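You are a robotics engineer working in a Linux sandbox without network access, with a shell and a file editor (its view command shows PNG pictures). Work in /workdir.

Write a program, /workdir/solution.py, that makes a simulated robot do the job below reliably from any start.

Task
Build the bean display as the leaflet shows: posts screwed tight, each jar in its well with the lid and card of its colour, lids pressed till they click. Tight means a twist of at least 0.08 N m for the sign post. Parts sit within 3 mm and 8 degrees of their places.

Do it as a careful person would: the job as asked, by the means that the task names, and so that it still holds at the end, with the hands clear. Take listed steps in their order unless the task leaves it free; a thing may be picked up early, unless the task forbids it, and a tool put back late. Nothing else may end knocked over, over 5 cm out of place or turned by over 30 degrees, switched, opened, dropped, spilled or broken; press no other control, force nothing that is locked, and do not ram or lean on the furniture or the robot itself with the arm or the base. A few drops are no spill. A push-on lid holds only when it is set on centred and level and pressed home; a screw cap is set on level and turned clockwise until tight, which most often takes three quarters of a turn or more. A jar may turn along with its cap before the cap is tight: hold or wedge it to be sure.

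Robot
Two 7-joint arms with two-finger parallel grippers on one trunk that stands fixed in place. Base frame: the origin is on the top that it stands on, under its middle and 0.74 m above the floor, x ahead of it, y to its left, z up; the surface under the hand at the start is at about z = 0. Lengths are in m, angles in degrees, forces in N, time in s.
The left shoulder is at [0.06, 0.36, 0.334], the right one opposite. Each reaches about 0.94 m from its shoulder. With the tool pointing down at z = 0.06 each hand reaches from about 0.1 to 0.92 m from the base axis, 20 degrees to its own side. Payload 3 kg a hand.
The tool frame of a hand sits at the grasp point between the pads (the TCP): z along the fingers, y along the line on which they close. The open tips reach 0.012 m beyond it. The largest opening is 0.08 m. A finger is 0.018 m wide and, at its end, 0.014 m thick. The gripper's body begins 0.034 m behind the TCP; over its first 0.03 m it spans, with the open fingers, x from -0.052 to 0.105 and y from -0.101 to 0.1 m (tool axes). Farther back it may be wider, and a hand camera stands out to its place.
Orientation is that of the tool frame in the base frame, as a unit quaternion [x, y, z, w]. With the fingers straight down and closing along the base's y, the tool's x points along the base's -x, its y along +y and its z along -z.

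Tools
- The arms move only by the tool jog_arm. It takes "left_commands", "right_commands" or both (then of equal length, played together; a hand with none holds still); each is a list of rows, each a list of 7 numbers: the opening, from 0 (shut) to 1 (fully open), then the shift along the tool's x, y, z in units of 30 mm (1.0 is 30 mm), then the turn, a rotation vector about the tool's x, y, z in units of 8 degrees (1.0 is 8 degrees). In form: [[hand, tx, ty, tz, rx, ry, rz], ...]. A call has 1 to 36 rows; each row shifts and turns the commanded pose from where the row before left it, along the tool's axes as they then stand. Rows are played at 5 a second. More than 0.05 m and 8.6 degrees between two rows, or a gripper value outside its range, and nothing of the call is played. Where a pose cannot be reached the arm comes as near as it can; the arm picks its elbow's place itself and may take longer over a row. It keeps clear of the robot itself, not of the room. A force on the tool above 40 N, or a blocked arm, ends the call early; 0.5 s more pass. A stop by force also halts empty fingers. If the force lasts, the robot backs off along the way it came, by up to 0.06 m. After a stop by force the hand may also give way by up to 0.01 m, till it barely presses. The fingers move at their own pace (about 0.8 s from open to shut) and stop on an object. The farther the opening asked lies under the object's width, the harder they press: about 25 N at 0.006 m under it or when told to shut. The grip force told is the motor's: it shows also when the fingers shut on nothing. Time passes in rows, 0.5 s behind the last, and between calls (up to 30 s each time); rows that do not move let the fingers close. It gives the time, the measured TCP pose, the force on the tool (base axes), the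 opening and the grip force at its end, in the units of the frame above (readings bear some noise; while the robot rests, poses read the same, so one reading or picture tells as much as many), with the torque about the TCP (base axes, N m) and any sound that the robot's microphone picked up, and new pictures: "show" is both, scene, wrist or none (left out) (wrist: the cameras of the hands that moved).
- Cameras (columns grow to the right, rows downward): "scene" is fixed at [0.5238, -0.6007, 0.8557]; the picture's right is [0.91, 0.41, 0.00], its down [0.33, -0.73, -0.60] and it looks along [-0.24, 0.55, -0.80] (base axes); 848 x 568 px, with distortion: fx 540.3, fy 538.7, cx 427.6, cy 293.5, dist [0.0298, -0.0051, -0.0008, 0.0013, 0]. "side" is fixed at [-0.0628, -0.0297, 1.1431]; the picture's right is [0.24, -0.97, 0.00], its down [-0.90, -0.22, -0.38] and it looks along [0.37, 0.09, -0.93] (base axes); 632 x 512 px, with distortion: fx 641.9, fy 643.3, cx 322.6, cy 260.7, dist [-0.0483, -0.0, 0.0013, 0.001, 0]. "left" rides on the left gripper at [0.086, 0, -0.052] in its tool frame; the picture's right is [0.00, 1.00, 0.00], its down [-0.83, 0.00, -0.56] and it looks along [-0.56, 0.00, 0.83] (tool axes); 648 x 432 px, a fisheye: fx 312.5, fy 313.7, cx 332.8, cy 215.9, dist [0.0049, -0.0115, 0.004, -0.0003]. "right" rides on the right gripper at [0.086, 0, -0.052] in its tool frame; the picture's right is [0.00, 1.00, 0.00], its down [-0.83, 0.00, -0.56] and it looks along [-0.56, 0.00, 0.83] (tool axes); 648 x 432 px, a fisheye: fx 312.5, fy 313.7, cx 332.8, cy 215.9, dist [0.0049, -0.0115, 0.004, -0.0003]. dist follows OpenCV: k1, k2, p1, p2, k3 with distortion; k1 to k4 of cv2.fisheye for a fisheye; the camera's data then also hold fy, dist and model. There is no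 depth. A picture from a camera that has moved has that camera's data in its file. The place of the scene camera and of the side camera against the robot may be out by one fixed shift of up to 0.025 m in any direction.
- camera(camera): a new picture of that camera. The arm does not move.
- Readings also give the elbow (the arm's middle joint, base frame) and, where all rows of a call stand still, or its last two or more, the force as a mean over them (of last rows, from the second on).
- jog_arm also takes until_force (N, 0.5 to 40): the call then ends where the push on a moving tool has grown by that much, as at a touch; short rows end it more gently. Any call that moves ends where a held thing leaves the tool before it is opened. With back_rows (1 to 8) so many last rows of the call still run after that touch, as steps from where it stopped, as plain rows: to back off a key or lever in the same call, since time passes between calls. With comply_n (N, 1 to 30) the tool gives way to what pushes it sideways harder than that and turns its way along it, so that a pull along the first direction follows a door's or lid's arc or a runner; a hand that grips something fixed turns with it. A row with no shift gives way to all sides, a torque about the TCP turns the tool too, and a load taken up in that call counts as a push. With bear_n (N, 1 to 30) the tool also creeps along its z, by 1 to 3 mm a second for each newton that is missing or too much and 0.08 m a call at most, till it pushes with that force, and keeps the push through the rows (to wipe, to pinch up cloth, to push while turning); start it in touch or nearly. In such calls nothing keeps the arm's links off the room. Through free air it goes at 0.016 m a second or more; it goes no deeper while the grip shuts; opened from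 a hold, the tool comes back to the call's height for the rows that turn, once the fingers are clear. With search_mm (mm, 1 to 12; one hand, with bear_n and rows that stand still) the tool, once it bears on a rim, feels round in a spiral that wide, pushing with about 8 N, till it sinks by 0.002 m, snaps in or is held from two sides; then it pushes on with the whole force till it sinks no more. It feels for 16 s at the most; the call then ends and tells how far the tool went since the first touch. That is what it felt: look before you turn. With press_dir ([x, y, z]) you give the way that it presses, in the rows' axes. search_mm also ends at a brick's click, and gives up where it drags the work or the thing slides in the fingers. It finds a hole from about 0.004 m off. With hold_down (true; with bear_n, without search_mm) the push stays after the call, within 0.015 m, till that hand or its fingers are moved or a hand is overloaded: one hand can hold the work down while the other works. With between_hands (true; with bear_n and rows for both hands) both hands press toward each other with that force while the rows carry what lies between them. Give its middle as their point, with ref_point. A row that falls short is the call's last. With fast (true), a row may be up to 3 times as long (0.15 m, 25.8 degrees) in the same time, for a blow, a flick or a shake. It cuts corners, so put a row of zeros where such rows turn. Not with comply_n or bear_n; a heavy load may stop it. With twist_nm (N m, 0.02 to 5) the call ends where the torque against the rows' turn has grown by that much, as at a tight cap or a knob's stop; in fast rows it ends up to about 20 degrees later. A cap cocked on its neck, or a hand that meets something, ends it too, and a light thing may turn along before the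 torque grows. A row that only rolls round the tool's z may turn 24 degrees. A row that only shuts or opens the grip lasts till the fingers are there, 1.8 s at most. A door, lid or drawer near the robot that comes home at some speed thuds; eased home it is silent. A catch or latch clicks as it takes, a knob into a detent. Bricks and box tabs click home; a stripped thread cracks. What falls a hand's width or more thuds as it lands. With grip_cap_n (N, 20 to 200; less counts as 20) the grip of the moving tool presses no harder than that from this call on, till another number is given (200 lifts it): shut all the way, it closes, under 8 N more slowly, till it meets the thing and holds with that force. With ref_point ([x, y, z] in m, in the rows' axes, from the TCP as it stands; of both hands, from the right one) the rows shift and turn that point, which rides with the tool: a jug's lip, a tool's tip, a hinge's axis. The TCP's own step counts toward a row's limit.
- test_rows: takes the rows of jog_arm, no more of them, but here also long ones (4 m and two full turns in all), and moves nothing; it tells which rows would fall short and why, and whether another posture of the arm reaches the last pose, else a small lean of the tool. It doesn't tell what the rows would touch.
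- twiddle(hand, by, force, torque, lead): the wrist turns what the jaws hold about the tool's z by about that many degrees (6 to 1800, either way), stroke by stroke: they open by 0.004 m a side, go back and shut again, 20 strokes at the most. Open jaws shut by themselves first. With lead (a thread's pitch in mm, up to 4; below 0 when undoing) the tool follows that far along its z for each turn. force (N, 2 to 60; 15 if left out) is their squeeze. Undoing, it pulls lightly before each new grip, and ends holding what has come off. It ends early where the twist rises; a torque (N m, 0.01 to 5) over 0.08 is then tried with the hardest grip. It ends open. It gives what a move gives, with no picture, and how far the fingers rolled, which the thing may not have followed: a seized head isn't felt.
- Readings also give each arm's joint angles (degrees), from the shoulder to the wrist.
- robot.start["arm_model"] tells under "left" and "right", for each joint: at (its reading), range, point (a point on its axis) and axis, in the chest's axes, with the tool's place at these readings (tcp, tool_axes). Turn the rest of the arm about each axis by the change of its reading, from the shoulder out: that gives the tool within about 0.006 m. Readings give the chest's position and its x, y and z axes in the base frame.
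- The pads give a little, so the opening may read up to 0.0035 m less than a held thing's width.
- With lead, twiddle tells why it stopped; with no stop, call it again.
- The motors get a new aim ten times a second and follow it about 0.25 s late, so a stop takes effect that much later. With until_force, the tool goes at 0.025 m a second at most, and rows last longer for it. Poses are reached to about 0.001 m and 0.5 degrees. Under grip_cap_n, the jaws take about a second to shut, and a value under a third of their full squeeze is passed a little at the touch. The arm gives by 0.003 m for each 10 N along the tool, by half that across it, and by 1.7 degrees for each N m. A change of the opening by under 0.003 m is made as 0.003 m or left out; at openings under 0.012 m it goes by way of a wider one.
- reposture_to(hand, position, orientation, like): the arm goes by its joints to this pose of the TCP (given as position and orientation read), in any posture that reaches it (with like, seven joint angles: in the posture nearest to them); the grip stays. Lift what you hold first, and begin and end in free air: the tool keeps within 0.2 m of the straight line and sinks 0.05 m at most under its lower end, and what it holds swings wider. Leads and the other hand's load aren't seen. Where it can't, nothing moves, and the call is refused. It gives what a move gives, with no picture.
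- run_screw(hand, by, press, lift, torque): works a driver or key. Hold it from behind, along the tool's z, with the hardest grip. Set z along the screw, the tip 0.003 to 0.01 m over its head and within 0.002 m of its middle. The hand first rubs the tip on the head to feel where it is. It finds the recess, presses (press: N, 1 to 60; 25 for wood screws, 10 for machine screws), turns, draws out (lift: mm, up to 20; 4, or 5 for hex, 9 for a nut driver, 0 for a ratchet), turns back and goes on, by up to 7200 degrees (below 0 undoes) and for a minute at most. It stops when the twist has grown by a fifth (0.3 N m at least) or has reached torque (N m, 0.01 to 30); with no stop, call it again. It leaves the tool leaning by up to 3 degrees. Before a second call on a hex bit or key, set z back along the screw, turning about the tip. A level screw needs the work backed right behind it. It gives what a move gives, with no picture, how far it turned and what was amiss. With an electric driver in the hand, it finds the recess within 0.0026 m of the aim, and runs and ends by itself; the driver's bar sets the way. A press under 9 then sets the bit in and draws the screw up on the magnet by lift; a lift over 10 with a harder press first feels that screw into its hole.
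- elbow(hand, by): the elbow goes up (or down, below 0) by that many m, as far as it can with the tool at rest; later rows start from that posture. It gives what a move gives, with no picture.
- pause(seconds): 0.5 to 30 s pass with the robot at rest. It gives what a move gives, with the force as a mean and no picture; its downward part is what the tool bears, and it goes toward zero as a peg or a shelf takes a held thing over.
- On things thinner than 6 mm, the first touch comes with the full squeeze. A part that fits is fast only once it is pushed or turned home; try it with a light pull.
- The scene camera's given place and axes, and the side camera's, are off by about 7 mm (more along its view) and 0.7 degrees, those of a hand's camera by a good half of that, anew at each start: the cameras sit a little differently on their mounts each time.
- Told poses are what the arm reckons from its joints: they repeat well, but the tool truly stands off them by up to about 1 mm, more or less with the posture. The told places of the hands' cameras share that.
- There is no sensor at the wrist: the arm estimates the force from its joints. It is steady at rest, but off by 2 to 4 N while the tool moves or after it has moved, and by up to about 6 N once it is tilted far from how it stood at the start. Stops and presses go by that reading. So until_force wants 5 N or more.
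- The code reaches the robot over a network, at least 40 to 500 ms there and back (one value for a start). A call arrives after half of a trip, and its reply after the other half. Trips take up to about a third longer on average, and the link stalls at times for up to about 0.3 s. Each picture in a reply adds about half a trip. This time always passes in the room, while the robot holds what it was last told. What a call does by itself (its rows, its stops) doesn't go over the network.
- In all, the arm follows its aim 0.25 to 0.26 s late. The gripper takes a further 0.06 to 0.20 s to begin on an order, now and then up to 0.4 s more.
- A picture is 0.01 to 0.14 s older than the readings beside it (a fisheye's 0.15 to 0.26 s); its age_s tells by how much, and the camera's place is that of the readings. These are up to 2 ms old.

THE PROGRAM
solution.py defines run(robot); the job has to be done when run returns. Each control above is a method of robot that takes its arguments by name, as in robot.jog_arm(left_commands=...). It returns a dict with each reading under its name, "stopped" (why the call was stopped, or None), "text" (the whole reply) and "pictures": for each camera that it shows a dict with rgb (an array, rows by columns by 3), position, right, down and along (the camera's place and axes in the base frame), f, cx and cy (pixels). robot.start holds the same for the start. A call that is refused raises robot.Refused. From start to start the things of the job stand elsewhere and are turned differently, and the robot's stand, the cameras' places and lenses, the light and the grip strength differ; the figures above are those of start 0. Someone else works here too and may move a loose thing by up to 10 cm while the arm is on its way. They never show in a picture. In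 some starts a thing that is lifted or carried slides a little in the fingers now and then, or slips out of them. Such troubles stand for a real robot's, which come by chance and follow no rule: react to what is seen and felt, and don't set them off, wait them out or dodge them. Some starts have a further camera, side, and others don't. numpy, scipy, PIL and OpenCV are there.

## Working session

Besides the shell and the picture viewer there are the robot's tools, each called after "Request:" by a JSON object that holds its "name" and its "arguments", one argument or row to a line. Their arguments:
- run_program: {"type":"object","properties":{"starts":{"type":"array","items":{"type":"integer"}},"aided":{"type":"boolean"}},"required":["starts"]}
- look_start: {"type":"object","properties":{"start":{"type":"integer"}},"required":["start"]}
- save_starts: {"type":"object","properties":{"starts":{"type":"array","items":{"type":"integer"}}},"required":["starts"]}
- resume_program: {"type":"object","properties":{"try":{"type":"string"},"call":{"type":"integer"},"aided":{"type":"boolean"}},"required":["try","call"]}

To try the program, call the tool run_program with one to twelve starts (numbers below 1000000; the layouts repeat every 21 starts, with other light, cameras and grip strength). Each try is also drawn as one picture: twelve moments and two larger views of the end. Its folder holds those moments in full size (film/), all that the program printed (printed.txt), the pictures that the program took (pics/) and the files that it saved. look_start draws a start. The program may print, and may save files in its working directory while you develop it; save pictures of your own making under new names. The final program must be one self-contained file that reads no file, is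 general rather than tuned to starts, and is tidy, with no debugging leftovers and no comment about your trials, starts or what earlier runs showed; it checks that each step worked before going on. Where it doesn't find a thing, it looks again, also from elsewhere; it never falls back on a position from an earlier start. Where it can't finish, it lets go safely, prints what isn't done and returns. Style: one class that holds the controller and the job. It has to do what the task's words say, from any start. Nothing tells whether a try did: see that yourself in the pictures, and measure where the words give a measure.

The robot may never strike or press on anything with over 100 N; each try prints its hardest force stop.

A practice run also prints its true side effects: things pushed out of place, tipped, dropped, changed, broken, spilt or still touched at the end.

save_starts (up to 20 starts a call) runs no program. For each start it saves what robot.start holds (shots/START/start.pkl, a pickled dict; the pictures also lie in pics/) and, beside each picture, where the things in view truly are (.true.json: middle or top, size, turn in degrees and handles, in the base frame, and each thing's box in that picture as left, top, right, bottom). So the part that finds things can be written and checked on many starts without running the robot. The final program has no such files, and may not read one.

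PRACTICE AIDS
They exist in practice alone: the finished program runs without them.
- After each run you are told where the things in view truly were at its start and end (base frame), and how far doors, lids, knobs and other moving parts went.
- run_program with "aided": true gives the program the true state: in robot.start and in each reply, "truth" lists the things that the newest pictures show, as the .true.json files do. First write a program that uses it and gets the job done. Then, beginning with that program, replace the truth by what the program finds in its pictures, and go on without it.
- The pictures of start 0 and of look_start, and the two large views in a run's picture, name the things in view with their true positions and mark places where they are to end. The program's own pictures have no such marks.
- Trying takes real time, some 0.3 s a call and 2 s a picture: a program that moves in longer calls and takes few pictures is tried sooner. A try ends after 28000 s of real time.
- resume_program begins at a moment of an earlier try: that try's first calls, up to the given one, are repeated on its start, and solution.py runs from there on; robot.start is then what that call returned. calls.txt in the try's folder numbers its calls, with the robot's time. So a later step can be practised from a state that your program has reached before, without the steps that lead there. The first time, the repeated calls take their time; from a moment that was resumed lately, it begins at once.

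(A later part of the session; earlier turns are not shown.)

View /workdir/dev/out/a.png

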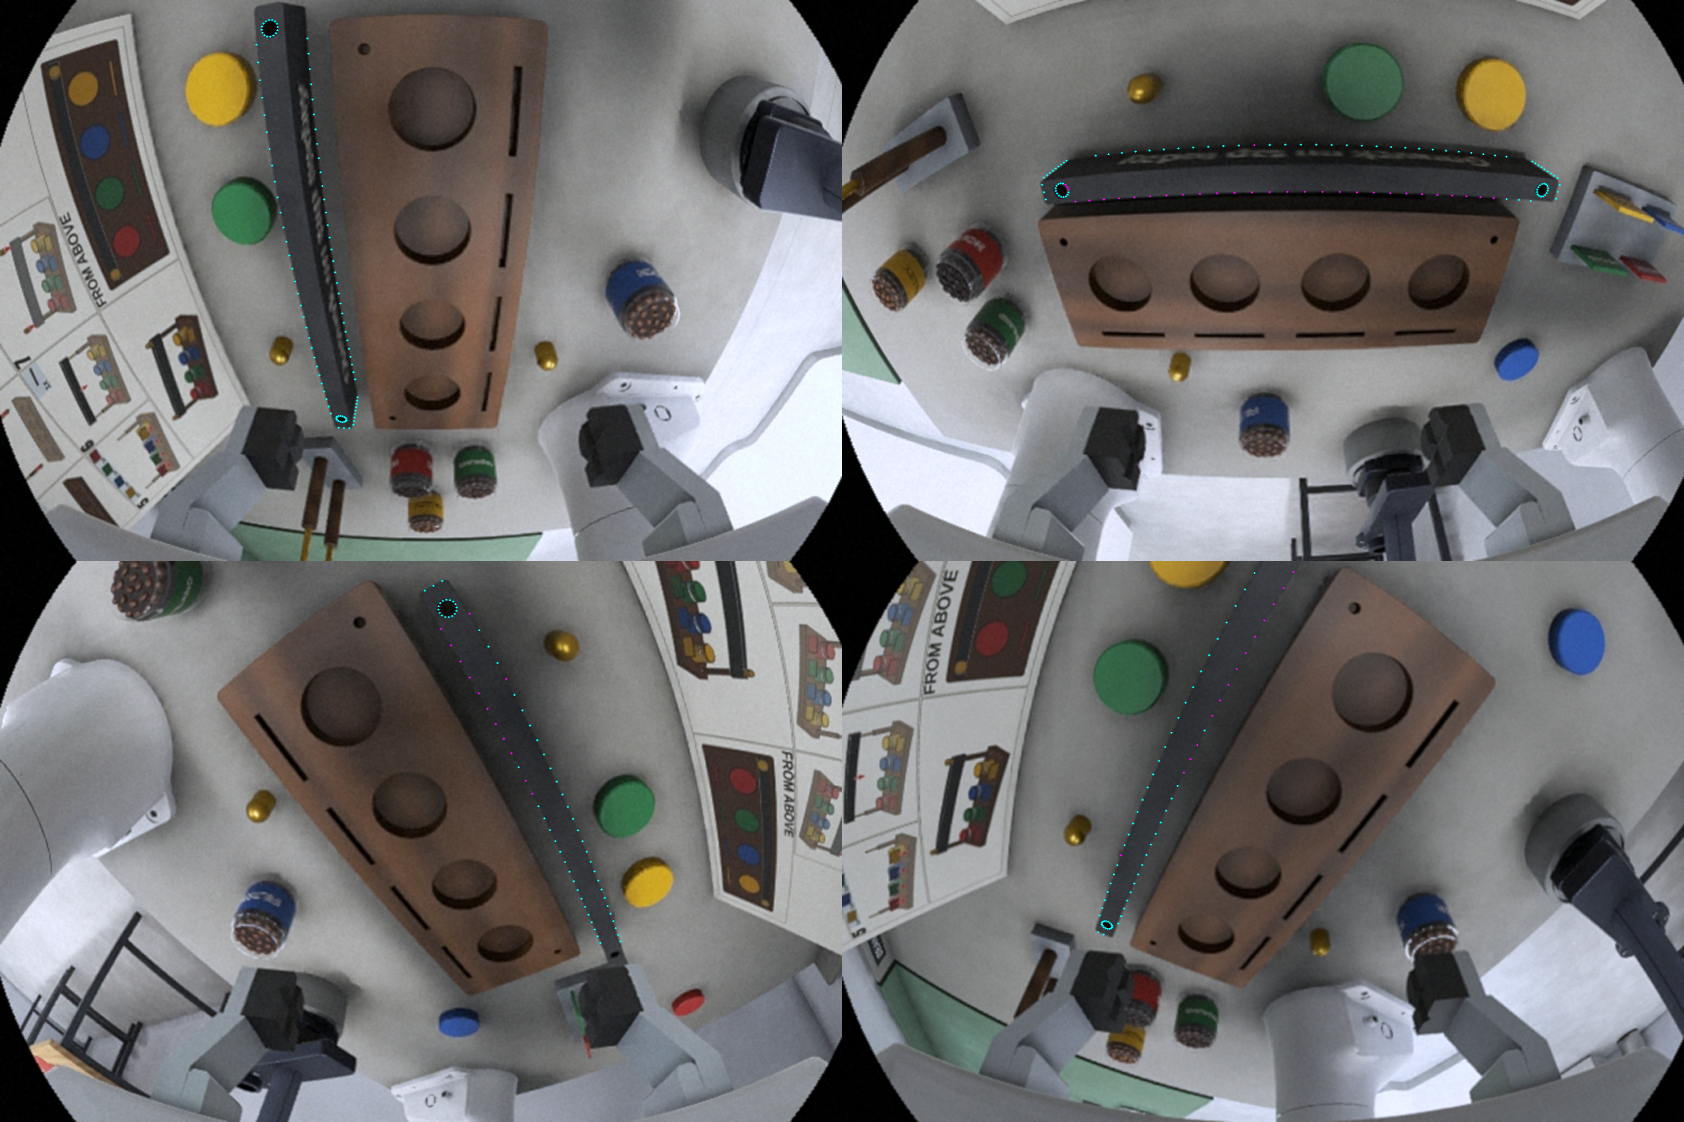

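```bash
cd /workdir && wc -l dev/*.py && cat dev/build.sh && cat dev/p1_geom.py
```

```text
    51 dev/base_x.py
    82 dev/calib1.py
    23 dev/calib2.py
    46 dev/cam.py
    31 dev/cover.py
    27 dev/e_head.py
     6 dev/e_survey.py
  1050 dev/main.py
    12 dev/mont.py
    14 dev/montage.py
    73 dev/off.py
   296 dev/p1_geom.py
   349 dev/p2_vision.py
   254 dev/p3_motion.py
   151 dev/p4_look.py
    10 dev/t.py
    18 dev/truth.py
  2493 total
#!/bin/bash
# build.sh [experiment.py]  (experiment gets dev/e_head.py in front)
cd /workdir; cat dev/p[0-8]_*.py > dev/main.py
if [ -n "$1" ]; then cat dev/main.py dev/e_head.py $1 > solution.py; else cat dev/main.py dev/p9_*.py > solution.py 2>/dev/null; fi
python3 -m py_compile solution.py
"""Builds the bean display: posts, jars, lids, cards, header sign and finials, in the leaflet's order.

Things are found with the hand cameras, which are calibrated on the display's base. Every grasp and
every way is planned against a model of the arms and of all that stands on the table. Lengths are in
metres and angles in degrees. A thing's frame has its origin in the middle of its underside, z up.
"""
import heapq
from types import SimpleNamespace as Record

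import cv2
import numpy as np
from scipy.ndimage import gaussian_filter1d
from scipy.optimize import least_squares
from scipy.spatial.transform import Rotation

HANDS = ("left", "right")
SIDE = {"left": 1, "right": -1}
COLOURS = ("red", "green", "blue", "yellow")
EX, EY, UP = np.eye(3)
FULL_OPENING = 0.08
CAMERA_AT = np.array([0.086, 0.0, -0.052])
CAMERA_ALONG = np.array([-0.562, 0.0, 0.827])
FOLDED = np.array([0.0, -25, 0, 130, 0, 75, 0])

# The base, in its own frame: x toward its back, y to the left.
BASE_TOP = 0.028
BASE_HALF = (0.064, 0.185)
HOLE_X, HOLE_Y, HOLE_RADIUS = 0.044, 0.165, 0.0033
WELL_X, WELL_RADIUS, WELL_DEPTH = 0.004, 0.0265, 0.012
SLOT_X, SLOT_HALF, SLOT_DEPTH = -0.047, (0.0025, 0.029), 0.012
STATIONS = (0.126, 0.042, -0.042, -0.126)

# The loose parts.
STUD, WOOD, PIN = 0.010, 0.100, 0.053
WOOD_RADIUS, PIN_RADIUS = 0.009, 0.004
JAR_RADIUS, JAR_HEIGHT, LABEL = 0.0254, 0.062, (0.014, 0.047)
LID_RADIUS, LID_HEIGHT = 0.026, 0.015
FINIAL_RADIUS, FINIAL_HEIGHT = 0.010, 0.026
CARD_HALF, SIGN_HALF = (0.002, 0.028, 0.023), (0.009, 0.18, 0.0225)
SIGN_HOLE_RADIUS = 0.005
HOLDER_TOP, RACK_FLOOR = 0.018, 0.005

# The coloured discs of the leaflet's view from above.
DISC_RADIUS, DISC_HEIGHT, DISC_PITCH, LEAFLET_LEAN = 0.0118, 0.0467, 0.0417, 33
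DISCS_AT = np.array([0.026, -0.102, 0.0])

WANTED = [("post", None, 2), ("finial", None, 2), ("sign", None, 1),
          *((kind, colour, 1) for kind in ("jar", "lid", "card", "disc") for colour in COLOURS)]


# ---------------------------------------------------------------------------------------- geometry

def unit(v):
    return v / (np.linalg.norm(v, axis=-1, keepdims=True) + 1e-12)


def spin(axis, degrees):
    """The rotation matrices about an axis by one or many angles."""
    angles = np.radians(np.asarray(degrees, float))[..., None, None]
    cross = np.cross(np.eye(3), axis)
    return np.eye(3) + np.sin(angles) * cross + (1 - np.cos(angles)) * (cross @ cross)


def turn_vector(matrices):
    return Rotation.from_matrix(matrices).as_rotvec(degrees=True)


def turn_matrix(vectors):
    return Rotation.from_rotvec(vectors, degrees=True).as_matrix()


def levelled(R, axis=UP):
    """R after the least turn that brings its given axis upright."""
    now = R @ axis
    cross = np.cross(now, UP)
    angle = np.degrees(np.arctan2(np.linalg.norm(cross, axis=-1), now[..., 2]))
    return turn_matrix(unit(cross) * angle[..., None]) @ R


def lean(R):
    return np.degrees(np.arccos(np.clip(R[..., 2, 2], -1, 1)))


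def heading(R):
    return np.degrees(np.arctan2(R[..., 1, 0], R[..., 0, 0]))


def pointing_down(yaw=0.0, pitch=0.0):
    """The tool's axes; a positive pitch lifts the hand camera's side."""
    return spin(UP, yaw) @ np.diag([-1.0, 1.0, -1.0]) @ spin(EY, pitch)


def solid(centre, half, rounding=0.0, R=np.eye(3)):
    """A box whose upright edges are rounded; with full rounding, a cylinder."""
    return Record(centre=np.array(centre, float), half=np.array(half, float), rounding=rounding, R=R)


def cylinder(radius, low, high, x=0.0, y=0.0):
    return solid([x, y, (low + high) / 2], [radius, radius, (high - low) / 2], radius)


def placed(solids, p, R):
    return [solid(p + R @ s.centre, s.half, s.rounding, R @ s.R) for s in solids]


def part(kind, p, R=np.eye(3), colour=None):
    """A thing on the table; so much of it is sunk out of sight in a slot."""
    return Record(kind=kind, colour=colour, p=np.array(p, float), R=R, sunk=SLOT_DEPTH * (kind == "card"),
                  match=0.0, cover=0.0, built=False)


def distance_to(body, points):
    """The signed distance of points from a solid."""
    q = np.abs((points - body.centre) @ body.R) - body.half
    x, y, z = q[..., 0] + body.rounding, q[..., 1] + body.rounding, q[..., 2]
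    flat = np.hypot(np.maximum(x, 0), np.maximum(y, 0)) + np.minimum(np.maximum(x, y), 0) - body.rounding
    return np.hypot(np.maximum(flat, 0), np.maximum(z, 0)) + np.minimum(np.maximum(flat, z), 0)


def gap_to(solids, centres, radii, enough=0.06):
    """For each of many sets of balls, its least distance from the solids, up to what is enough."""
    middle = centres.mean(1)
    extent = (np.linalg.norm(centres - middle[:, None], axis=-1) + radii).max(1)
    least = np.full(len(centres), enough)
    for body in solids:
        near = distance_to(body, middle) - extent < least
        if near.any():
            least[near] = np.minimum(least[near], (distance_to(body, centres[near]) - radii).min(1))
    return least


def gap_between(centres, radii, others, other_radii):
    """For each of many sets of balls, its least distance from other balls."""
    square = ((centres ** 2).sum(-1)[..., None] + (others ** 2).sum(-1)[..., None, :]
              - 2 * centres @ np.swapaxes(others, -1, -2))
    return (np.sqrt(np.maximum(square, 0)) - radii[:, None] - other_radii).min((1, 2))


def balls_in(low, high, radius):
    """Balls (x, y, z, radius) that fill a box."""
    spans = [np.linspace(a + radius, b - radius, int(np.ceil((b - a) / radius / 2 - 0.1)))
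             if b - a > 2.2 * radius else [(a + b) / 2] for a, b in zip(low, high)]
    return np.array(np.meshgrid(*spans, [radius])).reshape(4, -1).T


def balls_along(start, end, radius, count):
    return np.c_[np.linspace(start, end, count), np.full(count, radius)]


def hand_balls(hand, opening):
    """The gripper, its camera and the last link, in the tool frame."""
    pad = opening / 2
    finger = np.vstack([balls_in([-0.009, pad, -0.006], [0.009, pad + 0.0145, 0.012], 0.0025),
                        balls_in([-0.010, pad + 0.004, -0.015], [0.010, pad + 0.020, -0.007], 0.004),
                        balls_in([-0.010, pad + 0.002, -0.034], [0.010, pad + 0.026, -0.017], 0.004)])
    ring = spin(UP, np.arange(0, 360, 30)) @ [0.036, 0.0, -0.114]
    return np.vstack([finger, finger * [1, -1, 1, 1], np.c_[ring, np.full(len(ring), 0.009)],
                      balls_in([-0.021, -0.103, -0.046], [0.021, 0.103, -0.034], 0.006),
                      balls_along([0, -0.082, -0.058], [0, 0.082, -0.058], 0.023, 9),
                      balls_along([0, -0.078, -0.094], [0, 0.078, -0.094], 0.026, 8),
                      balls_in([-0.053, -0.018, -0.080], [-0.029, 0.018, -0.042], 0.006),
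                      balls_along([0.035, 0, -0.090], [0.07, 0, -0.073], 0.009, 3),
                      [[0.093, 0, -0.062, 0.021], [0, 0, -0.088, 0.034], [0, 0, -0.150, 0.045],
                       [0, SIDE[hand] * 0.062, -0.130, 0.032]]])


# What each kind of thing takes up, in its own frame.
BULK = {
    "base": [solid([0, 0, BASE_TOP / 2], [*BASE_HALF, BASE_TOP / 2], 0.004)],
    "post": [cylinder(WOOD_RADIUS, -STUD, WOOD), cylinder(PIN_RADIUS, WOOD, WOOD + PIN)],
    "jar": [cylinder(JAR_RADIUS, 0, JAR_HEIGHT)],
    "lid": [cylinder(LID_RADIUS, 0, LID_HEIGHT)],
    "card": [solid([0, 0, CARD_HALF[2]], CARD_HALF)],
    "sign": [solid([0, 0, SIGN_HALF[2]], SIGN_HALF)],
    "finial": [cylinder(FINIAL_RADIUS, 0, FINIAL_HEIGHT)],
    "holder": [solid([0, 0, HOLDER_TOP / 2], [0.023, 0.052, HOLDER_TOP / 2])],
    "rack": [solid([0, 0, 0.008], [0.045, 0.082, 0.008])],
    "leaflet": [solid([0.086, 0, 0.127], [0.005, 0.215, 0.156], R=spin(EY, 33)),
                solid([0.13, 0, 0.03], [0.07, 0.215, 0.03])],
}
# The table and the walls ahead and behind; the robot's mast and the feet of its arms.
ROOM = [solid([0.3, 0, -0.5], [1.5, 1.5, 0.5]), solid([1.215, 0, 0.5], [0.5, 1.5, 1]),
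        solid([-0.95, 0, 0.5], [0.5, 1.5, 1])]
MAST = [cylinder(0.052, 0, 0.08), solid([-0.015, 0, 0.09], [0.098, 0.032, 0.018]),
        solid([-0.09, 0, 0.55], [0.021, 0.021, 0.47], 0.021, spin(EY, -11.3))]
FEET = [piece for y in (0.36, -0.36) for piece in (
    cylinder(0.060, 0, 0.3, 0.06, y), solid([0.02, y, 0.04], [0.114, 0.085, 0.04], 0.07),
    solid([-0.018, y, 0.008], [0.085, 0.102, 0.008], 0.01))]
# Until the table has been surveyed, anything may stand here.
UNSEEN = [solid([0.35, 0, 0.09], [0.4, 0.9, 0.09]), solid([0.67, 0, 0.135], [0.1, 0.9, 0.135])]


def bulk_of(thing, margin=0.0):
    return [solid(s.centre, s.half + margin, s.rounding + margin, s.R)
            for s in placed(BULK[thing.kind], thing.p, thing.R)]


def midway(things, lengthwise):
    """The pose on the table amid some things, with its y along the given direction."""
    return (np.mean([thing.p for thing in things], 0) * [1, 1, 0],
            spin(UP, np.degrees(np.arctan2(-lengthwise[0], lengthwise[1]))))


# -------------------------------------------------------------------------------------- kinematics

def arm_from(start, hand):
    """An arm's joints and the balls that stand for its links, in the base frame."""
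    model = start["arm_model"][hand]
    chest, origin = np.array(start["chest axes"]).T, np.array(start["chest position"])
    point, axis = np.array(model["point"]) @ chest.T + origin, unit(np.array(model["axis"]) @ chest.T)
    R = Rotation.from_matrix(chest @ np.array(model["tool_axes"]).T).as_matrix()
    tcp = chest @ model["tcp"] + origin
    shoulder, upper, elbow, wrist = point[1], point[2], point[3], point[5]
    forearm = axis[4] * np.sign(axis[4] @ (elbow - wrist))
    inner = -SIDE[hand] * axis[5]
    links = [(1, balls_along(shoulder - 0.07 * axis[1], shoulder + 0.07 * axis[1], 0.064, 3)),
             (1, balls_along(0.7 * shoulder + 0.3 * upper, 0.1 * shoulder + 0.9 * upper, 0.064, 4)),
             (3, balls_along(elbow - 0.055 * axis[3], elbow + 0.055 * axis[3], 0.060, 3)),
             (4, balls_along(wrist + 0.31 * forearm, wrist + 0.21 * forearm, 0.062, 3)),
             (4, balls_along(wrist + 0.16 * forearm + 0.06 * inner,
                             wrist + 0.06 * forearm + 0.08 * inner, 0.044, 3)),
             (4, balls_along(wrist + 0.075 * inner, wrist, 0.056, 3)),
             (5, balls_along(tcp - 0.19 * R[:, 2], tcp - 0.25 * R[:, 2], 0.048, 2))]
    return Record(at=np.array(model["at"]), limits=np.array(model["range"]).T, point=point, axis=axis,
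                  tcp=tcp, R=R, balls=np.vstack([balls for _, balls in links]),
                  link=np.concatenate([[link] * len(balls) for link, balls in links]))


def link_motions(arm, q):
    """How each link is turned and shifted in the postures q, from where the model has it."""
    R, t = np.tile(np.eye(3), (len(q), 1, 1)), np.zeros((len(q), 3))
    turns, shifts = [], []
    for j in range(7):
        pivot = R @ arm.point[j] + t
        R = R @ spin(arm.axis[j], q[:, j] - arm.at[j])
        t = pivot - R @ arm.point[j]
        turns.append(R)
        shifts.append(t)
    return np.stack(turns, 1), np.stack(shifts, 1)


def tool_pose(arm, q):
    turns, shifts = link_motions(arm, q)
    return turns[:, 6] @ arm.tcp + shifts[:, 6], turns[:, 6] @ arm.R


def link_balls(arm, q):
    turns, shifts = link_motions(arm, q)
    return np.einsum("nmij,mj->nmi", turns[:, arm.link], arm.balls[:, :3]) + shifts[:, arm.link]


def solve_arm(arm, q, p, R, rounds=30, ease=True):
    """Postures near q that bring the tool to the poses, and which of them truly do."""
    q = np.array(q, float)
    low, high = arm.limits[0] + 3, arm.limits[1] - 3
    for count in range(rounds + 1):
        turns, shifts = link_motions(arm, q)
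        tip = turns[:, 6] @ arm.tcp + shifts[:, 6]
        twist = np.radians(turn_vector(R @ np.swapaxes(turns[:, 6] @ arm.R, 1, 2)))
        error = np.c_[p - tip, 0.3 * twist]
        if count == rounds:
            return q, np.linalg.norm(error, axis=1) < 0.001
        axes = np.einsum("njab,jb->nja", turns, arm.axis)
        pivots = np.einsum("njab,jb->nja", turns, arm.point) + shifts
        jacobian = np.concatenate([np.cross(axes, tip[:, None] - pivots), 0.3 * axes], 2)
        room = np.minimum(q - low, high - q)
        willing = np.clip(room / 8, 0.03, 1)[..., None]
        drift = np.zeros_like(q)
        if ease and count < rounds - 4:
            drift = np.radians(np.clip(12 - room, 0, 12) * np.sign(low + high - 2 * q)) / 3
        normal = np.swapaxes(jacobian, 1, 2) @ (jacobian * willing) + 1e-4 * np.eye(6)
        rest = error - np.einsum("nj,njk->nk", drift, jacobian)
        step = np.degrees(drift + ((jacobian * willing) @ np.linalg.solve(normal, rest[..., None]))[..., 0])
        q = np.clip(q + step / np.maximum(1, np.abs(step).max(1, keepdims=True) / 20), low, high)


def seed_postures(arm, hand, p, R):
    """For each pose, first guesses with the elbow upright and swung to either side."""
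    offset = p - 0.2 * R[:, :, 2] - arm.point[0]
    bearing = -SIDE[hand] * np.degrees(np.arctan2(offset[:, 1], offset[:, 0]))
    roll = bearing + SIDE[hand] * heading(R @ np.diag([-1.0, 1.0, -1.0]))
    seeds = []
    for swing, wrist in ((0, 0), (45, 50), (-45, -50), (20, 110), (-20, -110)):
        q = np.tile([swing, 15, -swing, 140, wrist, 25 if abs(wrist) < 90 else 0, -wrist], (len(p), 1)) * 1.0
        q[:, 0] += bearing
        q[:, 6] = (q[:, 6] + roll + 225) % 360 - 225
        seeds.append(np.clip(q, arm.limits[0] + 10, arm.limits[1] - 10))
    return np.stack(seeds, 1)


def strain(arm, q):
    """How awkward postures are: near a joint's end, or with the elbow or the wrist swung out."""
    room = np.minimum(q - arm.limits[0], arm.limits[1] - q)
    room[..., 3] = np.minimum(room[..., 3] * 2, q[..., 3] - 30)
    return ((np.clip(1 - room / 22, 0, None) ** 2).sum(-1) * 3
            + (q[..., 2] / 110) ** 2 + (q[..., 4] / 110) ** 2)
```

```bash
cd /workdir && cat dev/p2_vision.py
```

```text
# ---------------------------------------------------------------------------------------- outlines
# An outline has a row for each sample of an edge: its point, the way out of its face, that face's
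# normal and the next face's. The edge shows where only the first of the two faces is seen.

def edge(paint, point, outward, own, other):
    return paint, np.hstack(np.broadcast_arrays(*np.atleast_2d(point, outward, own, other)))


def round_edges(profile, count=36, x=0.0, y=0.0):
    """The edges of a turned shape; each of its corners (radius, height) names the paint from there on."""
    corners = np.array([corner[:2] for corner in profile])
    paints = [corner[2] for corner in profile]
    along = unit(np.diff(corners, axis=0))
    normals = along[:, ::-1] * [1, -1]
    angles, half_step, axis = np.arange(count) * 360 / count, 180 / count, np.array([x, y, 0])

    def ring(v, turn=0.0):
        return spin(UP, angles + turn) @ [v[0], 0, v[1]]

    edges = []
    for i, paint in enumerate(paints[:-1]):
        for corner, j, sign in ((i, i - 1, -1), (i + 1, i + 1, 1)):
            if paint and corners[corner, 0] > 0:
                other = normals[j] if 0 <= j < len(normals) and paints[j] == paint else -normals[i]
                edges.append(edge(paint, axis + ring(corners[corner]), ring(sign * along[i]),
                                  ring(normals[i]), ring(other)))
        samples = int(np.ceil(abs(corners[i + 1, 1] - corners[i, 1]) / 0.004)) if paint else 0
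        for share in (np.arange(samples) + 0.5) / max(samples, 1):
            point = axis + ring(corners[i] + share * (corners[i + 1] - corners[i]))
            edges += [edge(paint, point, ring([1, 0], sign * 90), ring(normals[i], -sign * half_step),
                           ring(normals[i], sign * half_step)) for sign in (-1, 1)]
    return edges


def rim_points(half, way, spacing):
    """Points along the side of a rectangle that lies in the given direction."""
    along = half * (1 - np.abs(way))
    count = int(np.clip(2 * np.linalg.norm(along) / spacing, 1, 30))
    return half * way + along * (1.8 * (np.arange(count)[:, None] + 0.5) / count - 0.9)


def box_edges(paint, half, spacing=0.005):
    half, ways = np.array(half), np.vstack([np.eye(3), -np.eye(3)])
    return [edge(paint, half * (UP + own) + rim_points(half * (1 - np.abs(own)), way, spacing), way, own, way)
            for own in ways for way in ways if own @ way == 0]


def hollow_edges(x, y, z, radius, count, deep=True):
    """The rim of a hole; of a shallow one only the part behind which its shaded wall is seen."""
    radial = spin(UP, np.arange(count) * 360 / count) @ EX
    return [edge("shade", [x, y, z] + radius * radial, -radial, UP, -UP if deep else radial + 0.12 * UP)]


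def base_edges():
    edges = box_edges("wood", [*BASE_HALF, BASE_TOP / 2], 0.01)
    for way in (EX, EY, -EX, -EY):
        edges.append(edge("shade", BASE_TOP * UP + rim_points(np.r_[BASE_HALF, 0], way, 0.01),
                          way, UP, 0.1 * UP - way))
        for y in STATIONS:
            rim = [SLOT_X, y, BASE_TOP] + rim_points(np.r_[SLOT_HALF, 0], way, 0.008)
            edges += [edge("shade", rim, -way, UP, 0.2 * UP + side * way) for side in (-1, 1)]
    for y in STATIONS:
        edges += hollow_edges(WELL_X, y, BASE_TOP, WELL_RADIUS, 36, deep=False)
    return edges + [rim for y in (HOLE_Y, -HOLE_Y) for rim in hollow_edges(HOLE_X, y, BASE_TOP, HOLE_RADIUS, 10)]


def outline_of(edges):
    rows = np.vstack([rows for _, rows in edges])
    point, outward, own, other = np.split(rows, 4, axis=1)
    return Record(point=point, tangent=unit(np.cross(own, outward)), own=own, other=other,
                  paint=np.concatenate([[paint] * len(rows) for paint, rows in edges]))


DOME = [(FINIAL_RADIUS * np.cos(a), FINIAL_HEIGHT + FINIAL_RADIUS * (np.sin(a) - 1), "brass")
        for a in np.radians([0, 15, 30, 45, 60, 75])]
# The paint "own" stands for a thing's own colour.
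OUTLINES = {kind: outline_of(edges) for kind, edges in {
    "base": base_edges(),
    "post": [rim for rim in round_edges([(WOOD_RADIUS, 0, "wood"), (WOOD_RADIUS, WOOD, None),
                                           (PIN_RADIUS, WOOD, "brass"), (PIN_RADIUS, WOOD + PIN, "brass"),
                                           (0, WOOD + PIN, None)], 20) if rim[1][0, 2] != WOOD],
    "jar": round_edges([(JAR_RADIUS, LABEL[0], "own"), (JAR_RADIUS, LABEL[1], None)], 48),
    "lid": round_edges([(LID_RADIUS, 0, "own"), (LID_RADIUS, LID_HEIGHT, "own"), (0, LID_HEIGHT, None)], 48),
    "finial": round_edges([(FINIAL_RADIUS, 0, "brass"), *DOME, (0, FINIAL_HEIGHT, None)], 24),
    "card": box_edges("own", CARD_HALF, 0.004),
    "sign": box_edges("dark", SIGN_HALF) + [rim for y in (HOLE_Y, -HOLE_Y) for rim in
                                            hollow_edges(0, y, 2 * SIGN_HALF[2], SIGN_HOLE_RADIUS, 16)],
    "disc": round_edges([(DISC_RADIUS, 0, "own"), (0, 0, None)], 24),
}.items()}
# A label's colour fades where the cosine at which it is seen is under this.
GLARE = {"jar": 0.25}
# For each paint: the middle and half width of its hue, and its least saturation.
PAINTS = {"red": (358, 13, 0.40), "green": (138, 30, 0.20), "blue": (219, 20, 0.35),
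          "yellow": (44, 11, 0.50), "brass": (42, 11, 0.45), "wood": (20, 13, 0.17)}


# ---------------------------------------------------------------------------------------- pictures

def project(view, points):
    q = (points - view.p) @ view.R
    radius = np.hypot(q[..., 0], q[..., 1]) + 1e-12
    angle = np.arctan2(radius, q[..., 2])
    return q[..., :2] * (angle * np.polyval(view.lens, angle ** 2) / radius)[..., None] * view.focal + view.centre


def on_level(view, pixels, z):
    """Where the rays through pixels meet the height z."""
    flat = (pixels - view.centre) / view.focal
    angle = radius = np.linalg.norm(flat, axis=-1, keepdims=True)
    for _ in range(5):
        angle = radius / np.polyval(view.lens, angle ** 2)
    rays = np.concatenate([unit(flat) * np.sin(angle), np.cos(angle)], -1) @ view.R.T
    return view.p + rays * (z - view.p[2]) / np.minimum(rays[..., 2:], -0.05)


def sample(image, pixels):
    return cv2.remap(image, pixels.astype(np.float32), None, cv2.INTER_LINEAR)


def ramp(value, low, high):
    return np.clip((value - low) / (high - low), 0, 1)


def paint_map(view, paint):
    """How much each pixel looks like a paint, from 0 to 1."""
    if paint not in view.maps:
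        if not view.maps:
            view.maps["hsv"] = cv2.split(cv2.cvtColor(cv2.GaussianBlur(view.rgb, (0, 0), 0.7), cv2.COLOR_RGB2HSV))
        hue, saturation, value = view.maps["hsv"]
        if paint == "dark":
            around = cv2.medianBlur(np.minimum(value[::4, ::4], 255).astype(np.uint8), 51)
            likeness = ramp(value / (cv2.resize(around, value.shape[::-1]) + 1.0), 0.85, 0.4) * ramp(saturation, 0.42, 0.3)
        else:
            middle, width, least = PAINTS[paint]
            likeness = (ramp(np.abs((hue - middle + 180) % 360 - 180), width + 3, width - 3)
                        * ramp(saturation, 0.75 * least, 1.25 * least) * ramp(value, 8, 16))
        view.maps[paint] = likeness.astype(np.float32)
    return view.maps[paint]


def hidden(eye, points, solids):
    """Which points lie behind one of the solids."""
    blocked = np.zeros(len(points), bool)
    if not solids:
        return blocked
    turns, half = np.array([s.R for s in solids]), np.array([s.half for s in solids])[:, None]
    origin = (eye - np.array([s.centre for s in solids]))[:, None] @ turns
    ray = (points - eye) @ turns + 1e-9
    ends = (np.array([-half, half]) - origin) / ray
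    enter, leave = ends.min(0).max(-1), ends.max(0).min(-1)
    square = (ray[..., :2] ** 2).sum(-1)
    nearest = -(origin * ray)[..., :2].sum(-1) / square
    rounding = np.array([s.rounding for s in solids])[:, None]
    reach = np.hypot(half[..., 0] - rounding, half[..., 1] - rounding) + rounding
    inside = (reach ** 2 - ((origin + nearest[..., None] * ray)[..., :2] ** 2).sum(-1)) / square
    chord = np.sqrt(np.maximum(inside, 0))
    enter, leave = np.maximum(enter, nearest - chord), np.minimum(leave, nearest + chord)
    return ((enter < leave) & (leave > 0) & (enter < 1 - 0.002 / np.linalg.norm(ray, axis=-1))).any(0)


def hand_solids(width):
    """What the gripper hides from its own camera, in the tool frame."""
    return [solid([0, 0, -0.07], [0.033, 0.11, 0.037])] + [piece for side in (-1, 1) for piece in (
        solid([0, side * (width / 2 + 0.008), 0.003], [0.0105, 0.009, 0.0105]),
        solid([0, side * (width / 2 + 0.015), -0.021], [0.012, 0.015, 0.016]))]


def in_frame(view, pixels, margin=4):
    size = np.array(view.rgb.shape[1::-1])
    return (((pixels > margin) & (pixels < size - 1 - margin)).all(-1)
            & (np.linalg.norm(pixels - view.centre, axis=-1) < view.focal[0] - margin))


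def showing(view, thing, solids):
    """Which samples of a thing's outline a view shows, and how many it would if nothing were in the way."""
    outline = OUTLINES[thing.kind]
    toward = unit((view.p - thing.p) @ thing.R - outline.point)
    rows = np.flatnonzero(((outline.own * toward).sum(1) > GLARE.get(thing.kind, 0))
                          & ((outline.other * toward).sum(1) <= 0) & (outline.point[:, 2] >= thing.sunk))
    points = outline.point[rows] @ thing.R.T + thing.p
    return rows[in_frame(view, project(view, points)) & ~hidden(view.p, points, view.solids + solids)], len(rows)


def find_edges(view, thing, rows, reach):
    """How far from the outline's samples, in pixels, the picture has their edges, and how surely."""
    outline = OUTLINES[thing.kind]
    points = outline.point[rows] @ thing.R.T + thing.p
    pixels = project(view, points)
    slopes = (project(view, points[:, None] + 1e-4 * np.eye(3)) - pixels[:, None]) / 1e-4
    along = unit(np.einsum("ni,nij->nj", outline.tangent[rows] @ thing.R.T, slopes))
    across = along[:, ::-1] * [-1, 1]
    steps = np.arange(-2 * np.ceil(reach) - 6, 2 * np.ceil(reach) + 7) / 2
    line = pixels[:, None] + steps[:, None] * across[:, None]
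    profile = sum(sample(view.rgb, line + shift * along[:, None]) for shift in (-0.7, 0, 0.7)) / 3
    change = 2 * gaussian_filter1d(profile, 1.6, axis=1, order=1)
    strength = np.linalg.norm(change, axis=2)
    brightening = change.sum(2) / (profile.sum(2) + 30)
    fitting = ramp(-brightening, 0.01, 0.06)
    for paint in set(outline.paint[rows]) - {"shade"}:
        these = outline.paint[rows] == paint
        likeness = sample(paint_map(view, thing.colour if paint == "own" else paint), line[these])
        inside, outside = np.roll(likeness, 3, 1), np.roll(likeness, -5, 1)
        fitting[these] = (ramp(inside, 0.1, 0.4) * ramp(brightening[these], 0.01, 0.06) if paint == "dark"
                          else ramp(inside - outside, 0.05, 0.6))
    peak = (strength >= np.roll(strength, 1, 1)) & (strength > np.roll(strength, -1, 1)) & (np.abs(steps) <= reach)
    fitting *= peak * ramp(strength, 2, 5)
    best = (fitting * np.sqrt(strength) * np.exp(-(steps / reach) ** 2)).argmax(1).clip(1, len(steps) - 2)
    before, at, after = (strength[np.arange(len(rows)), best + shift] for shift in (-1, 0, 1))
    offset = steps[best] + np.clip(0.25 * (before - after) / np.minimum(before - 2 * at + after, -1e-6), -0.5, 0.5)
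    pull = np.einsum("nij,nj->ni", slopes, across)
    return offset, fitting[np.arange(len(rows)), best], np.c_[pull, np.radians(np.cross(points - thing.p, pull))]


def fit(views, thing, freedom, reaches, solids):
    """A copy of the thing, moved so that its outline lies on the pictures' edges.

    Each row of freedom is a likely shift and turn. The copy's match is the share of its outline that
    was found, its cover how many whole outlines were in sight, and its doubt the spread left.
    """
    thing = Record(**{**vars(thing), "match": 0.0, "cover": 0.0})
    moved = np.zeros(len(freedom))
    for reach in reaches:
        shown = [(view, *showing(view, thing, solids)) for view in views]
        found = [find_edges(view, thing, rows, reach) for view, rows, _ in shown if len(rows) > 5]
        if not found:
            thing.match = thing.cover = 0.0
            return thing
        offset, sure, pull = (np.concatenate(column) for column in zip(*found))
        pull, step = pull @ freedom.T, np.zeros(len(freedom))
        for scale in reach * np.array([0.6, 0.4, 0.25, 0.2]):
            weight = sure / (1 + ((offset - pull @ step) / scale) ** 2) / max(1, reach / 2) ** 2
            normal = (pull.T * weight) @ pull + np.eye(len(freedom))
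            step = np.linalg.solve(normal, pull.T @ (weight * offset) - moved)
        moved += step
        thing.p, thing.R = thing.p + step @ freedom[:, :3], turn_matrix(step @ freedom[:, 3:]) @ thing.R
        thing.match = np.mean(sure * ramp(np.abs(offset - pull @ step), 2.2, 1.0))
        thing.cover = sum(len(rows) / max(whole, 1) for _, rows, whole in shown)
        thing.doubt = np.sqrt(np.diag(freedom.T @ np.linalg.solve(normal, freedom)))
    return thing


def certainty(thing):
    return thing.match * thing.cover / (thing.cover + 0.3)


def reaches(view, p, error):
    """Ever shorter reaches, in pixels, for a thing that may be off by so much."""
    return np.geomspace(max(4.0, error * view.focal[0] / np.linalg.norm(p - view.p)), 2, 4)


def free(*spreads):
    """The freedom of a pose whose six parts may be off by so much."""
    return np.diag(spreads)[np.flatnonzero(spreads)]


# ----------------------------------------------------------------------------------------- finding

def mounted(view, mount):
    """Puts a view where its camera truly is: off the told place by the mount's shift and turn."""
    view.p, view.R = view.told_p + view.told_R @ mount[:3], view.told_R @ turn_matrix(mount[3:])
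    return view


def find_bar(views, kind, paint, half, height):
    """The long flat-topped thing whose top best fills with a paint while its surroundings don't."""
    cell = 0.004
    grid = [0.0, -0.75, height] + cell * np.moveaxis(np.mgrid[:165, :375, :1], 0, -1)[:, :, 0]
    total, count = np.log(0.1), 1.0
    for view in views:
        pixels = project(view, grid)
        seen = in_frame(view, pixels) & (np.linalg.norm(grid - view.p, axis=-1) < 0.6)
        seen[seen] = ~hidden(view.p, grid[seen], view.solids[:5])
        total, count = total + seen * np.log(0.1 + sample(paint_map(view, paint), pixels)), count + seen
    likeness = np.exp(total / count).astype(np.float32)
    offsets = cell * np.moveaxis(np.mgrid[-55:56, -55:56], 0, -1)
    best = (-np.inf,)
    for yaw in range(-40, 41, 2):
        local = np.abs(offsets @ spin(UP, yaw)[:2, :2])
        inner, outer = (local < half).all(-1), (local < np.add(half, 0.02)).all(-1)
        kernel = inner / inner.sum() - 0.5 * (outer & ~inner) / (outer & ~inner).sum()
        _, score, _, (column, row) = cv2.minMaxLoc(cv2.filter2D(likeness, -1, kernel, borderType=cv2.BORDER_CONSTANT))
        best = max(best, (score, yaw, row, column))
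    return part(kind, grid[best[2], best[3]] * [1, 1, 0], spin(UP, best[1]))


def solve_mount(views, sightings):
    """The camera's mount, and the base's pose, that best explain where the views showed the base."""
    def misfit(x):
        top, R = x[6:9] + BASE_TOP * UP, spin(UP, x[9])
        errors = [x[:3] / 0.008, x[3:6] / 0.8, [x[8] / 0.0007]]
        for view, seen in zip(views, sightings):
            turn = view.told_R @ turn_matrix(x[3:6]) @ view.R.T
            place = view.told_p + view.told_R @ x[:3] + turn @ (seen.p + BASE_TOP * seen.R[:, 2] - view.p)
            errors += [(place - top) / 0.0005, turn_vector(turn @ seen.R @ R.T) / [0.15, 0.3, 0.08]]
        return np.concatenate(errors)

    guess = np.r_[np.zeros(6), sightings[0].p, heading(sightings[0].R)]
    x = least_squares(misfit, guess, x_scale=[0.005] * 3 + [1] * 3 + [0.005] * 3 + [1], loss="soft_l1").x
    return x[:6], x[6:9], spin(UP, x[9])


# How each kind is spotted: its paint, the height of the paint's middle, the paint's least and greatest
# area, and the height at which the kind stands.
SPOTS = {"jar": ("own", 0.03, 1e-4, 3e-3, 0.0), "lid": ("own", 0.011, 7e-4, 4e-3, 0.0),
         "card": ("own", 0.033, 8e-5, 4e-3, RACK_FLOOR), "finial": ("brass", 0.014, 1.2e-4, 1e-3, 0.0),
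         "post": ("brass", 0.148, 3e-5, 9e-4, HOLDER_TOP), "disc": ("own", DISC_HEIGHT, 1e-4, 9e-4, DISC_HEIGHT)}


def sliding(kind, spread):
    """The freedom of a thing that stands on the table."""
    return free(spread, spread, 0, 0, 0, 1000 * spread if kind in ("card", "sign", "base") else 0)


def spot(view, kind, colour, solids):
    """All that may be a thing of this kind and colour in one view."""
    paint, height, least, greatest, floor = SPOTS[kind]
    mask = paint_map(view, colour if paint == "own" else paint) > 0.5
    _, _, blobs, middles = cv2.connectedComponentsWithStats(mask.astype(np.uint8))
    found = []
    for area, p in zip(blobs[1:, cv2.CC_STAT_AREA], on_level(view, middles[1:], height)):
        away = np.linalg.norm(p - view.p)
        if not (least < area * (away / view.focal[0]) ** 2 < greatest and away < 0.62 and -0.06 < p[0] < 0.68):
            continue
        p = np.r_[p[:2] + (kind == "jar") * 0.7 * JAR_RADIUS * unit((p - view.p)[:2]), floor]
        R = spin(EY, LEAFLET_LEAN - 90) if kind == "disc" else np.eye(3)
        thing = fit([view], part(kind, p, R, colour), sliding(kind, 0.015), reaches(view, p, 0.014), solids)
        if thing.match > 0.45 and thing.cover > 0.4:
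            found.append(thing)
    return found


def search(views, kind, colour, solids):
    """The places of a kind and colour that the views agree on, the surest first."""
    if kind == "sign":
        rough = find_bar(views, "sign", "dark", SIGN_HALF[:2], 2 * SIGN_HALF[2])
        spotted = [part("sign", rough.p + shift * rough.R[:, 0], rough.R) for shift in (0, 0.009, -0.009, 0.018, -0.018)]
    else:
        spotted = [thing for view in views for thing in spot(view, kind, colour, solids)]
    tried, found = [], []
    for thing in sorted(spotted, key=certainty, reverse=True):
        if all(np.linalg.norm(thing.p - other.p) > 0.005 for other in tried + found) and len(found) < 8:
            tried.append(thing)
            near = sorted(views, key=lambda view: np.linalg.norm(view.p - thing.p))[:12]
            near = [view for view in near if np.linalg.norm(view.p - thing.p) < 0.6] or near
            found.append(fit(near, thing, sliding(kind, 0.005), (5, 3, 2.5), solids))
    found.sort(key=certainty, reverse=True)
    return [t for i, t in enumerate(found) if all(np.linalg.norm(t.p - other.p) > 0.018 for other in found[:i])]
```

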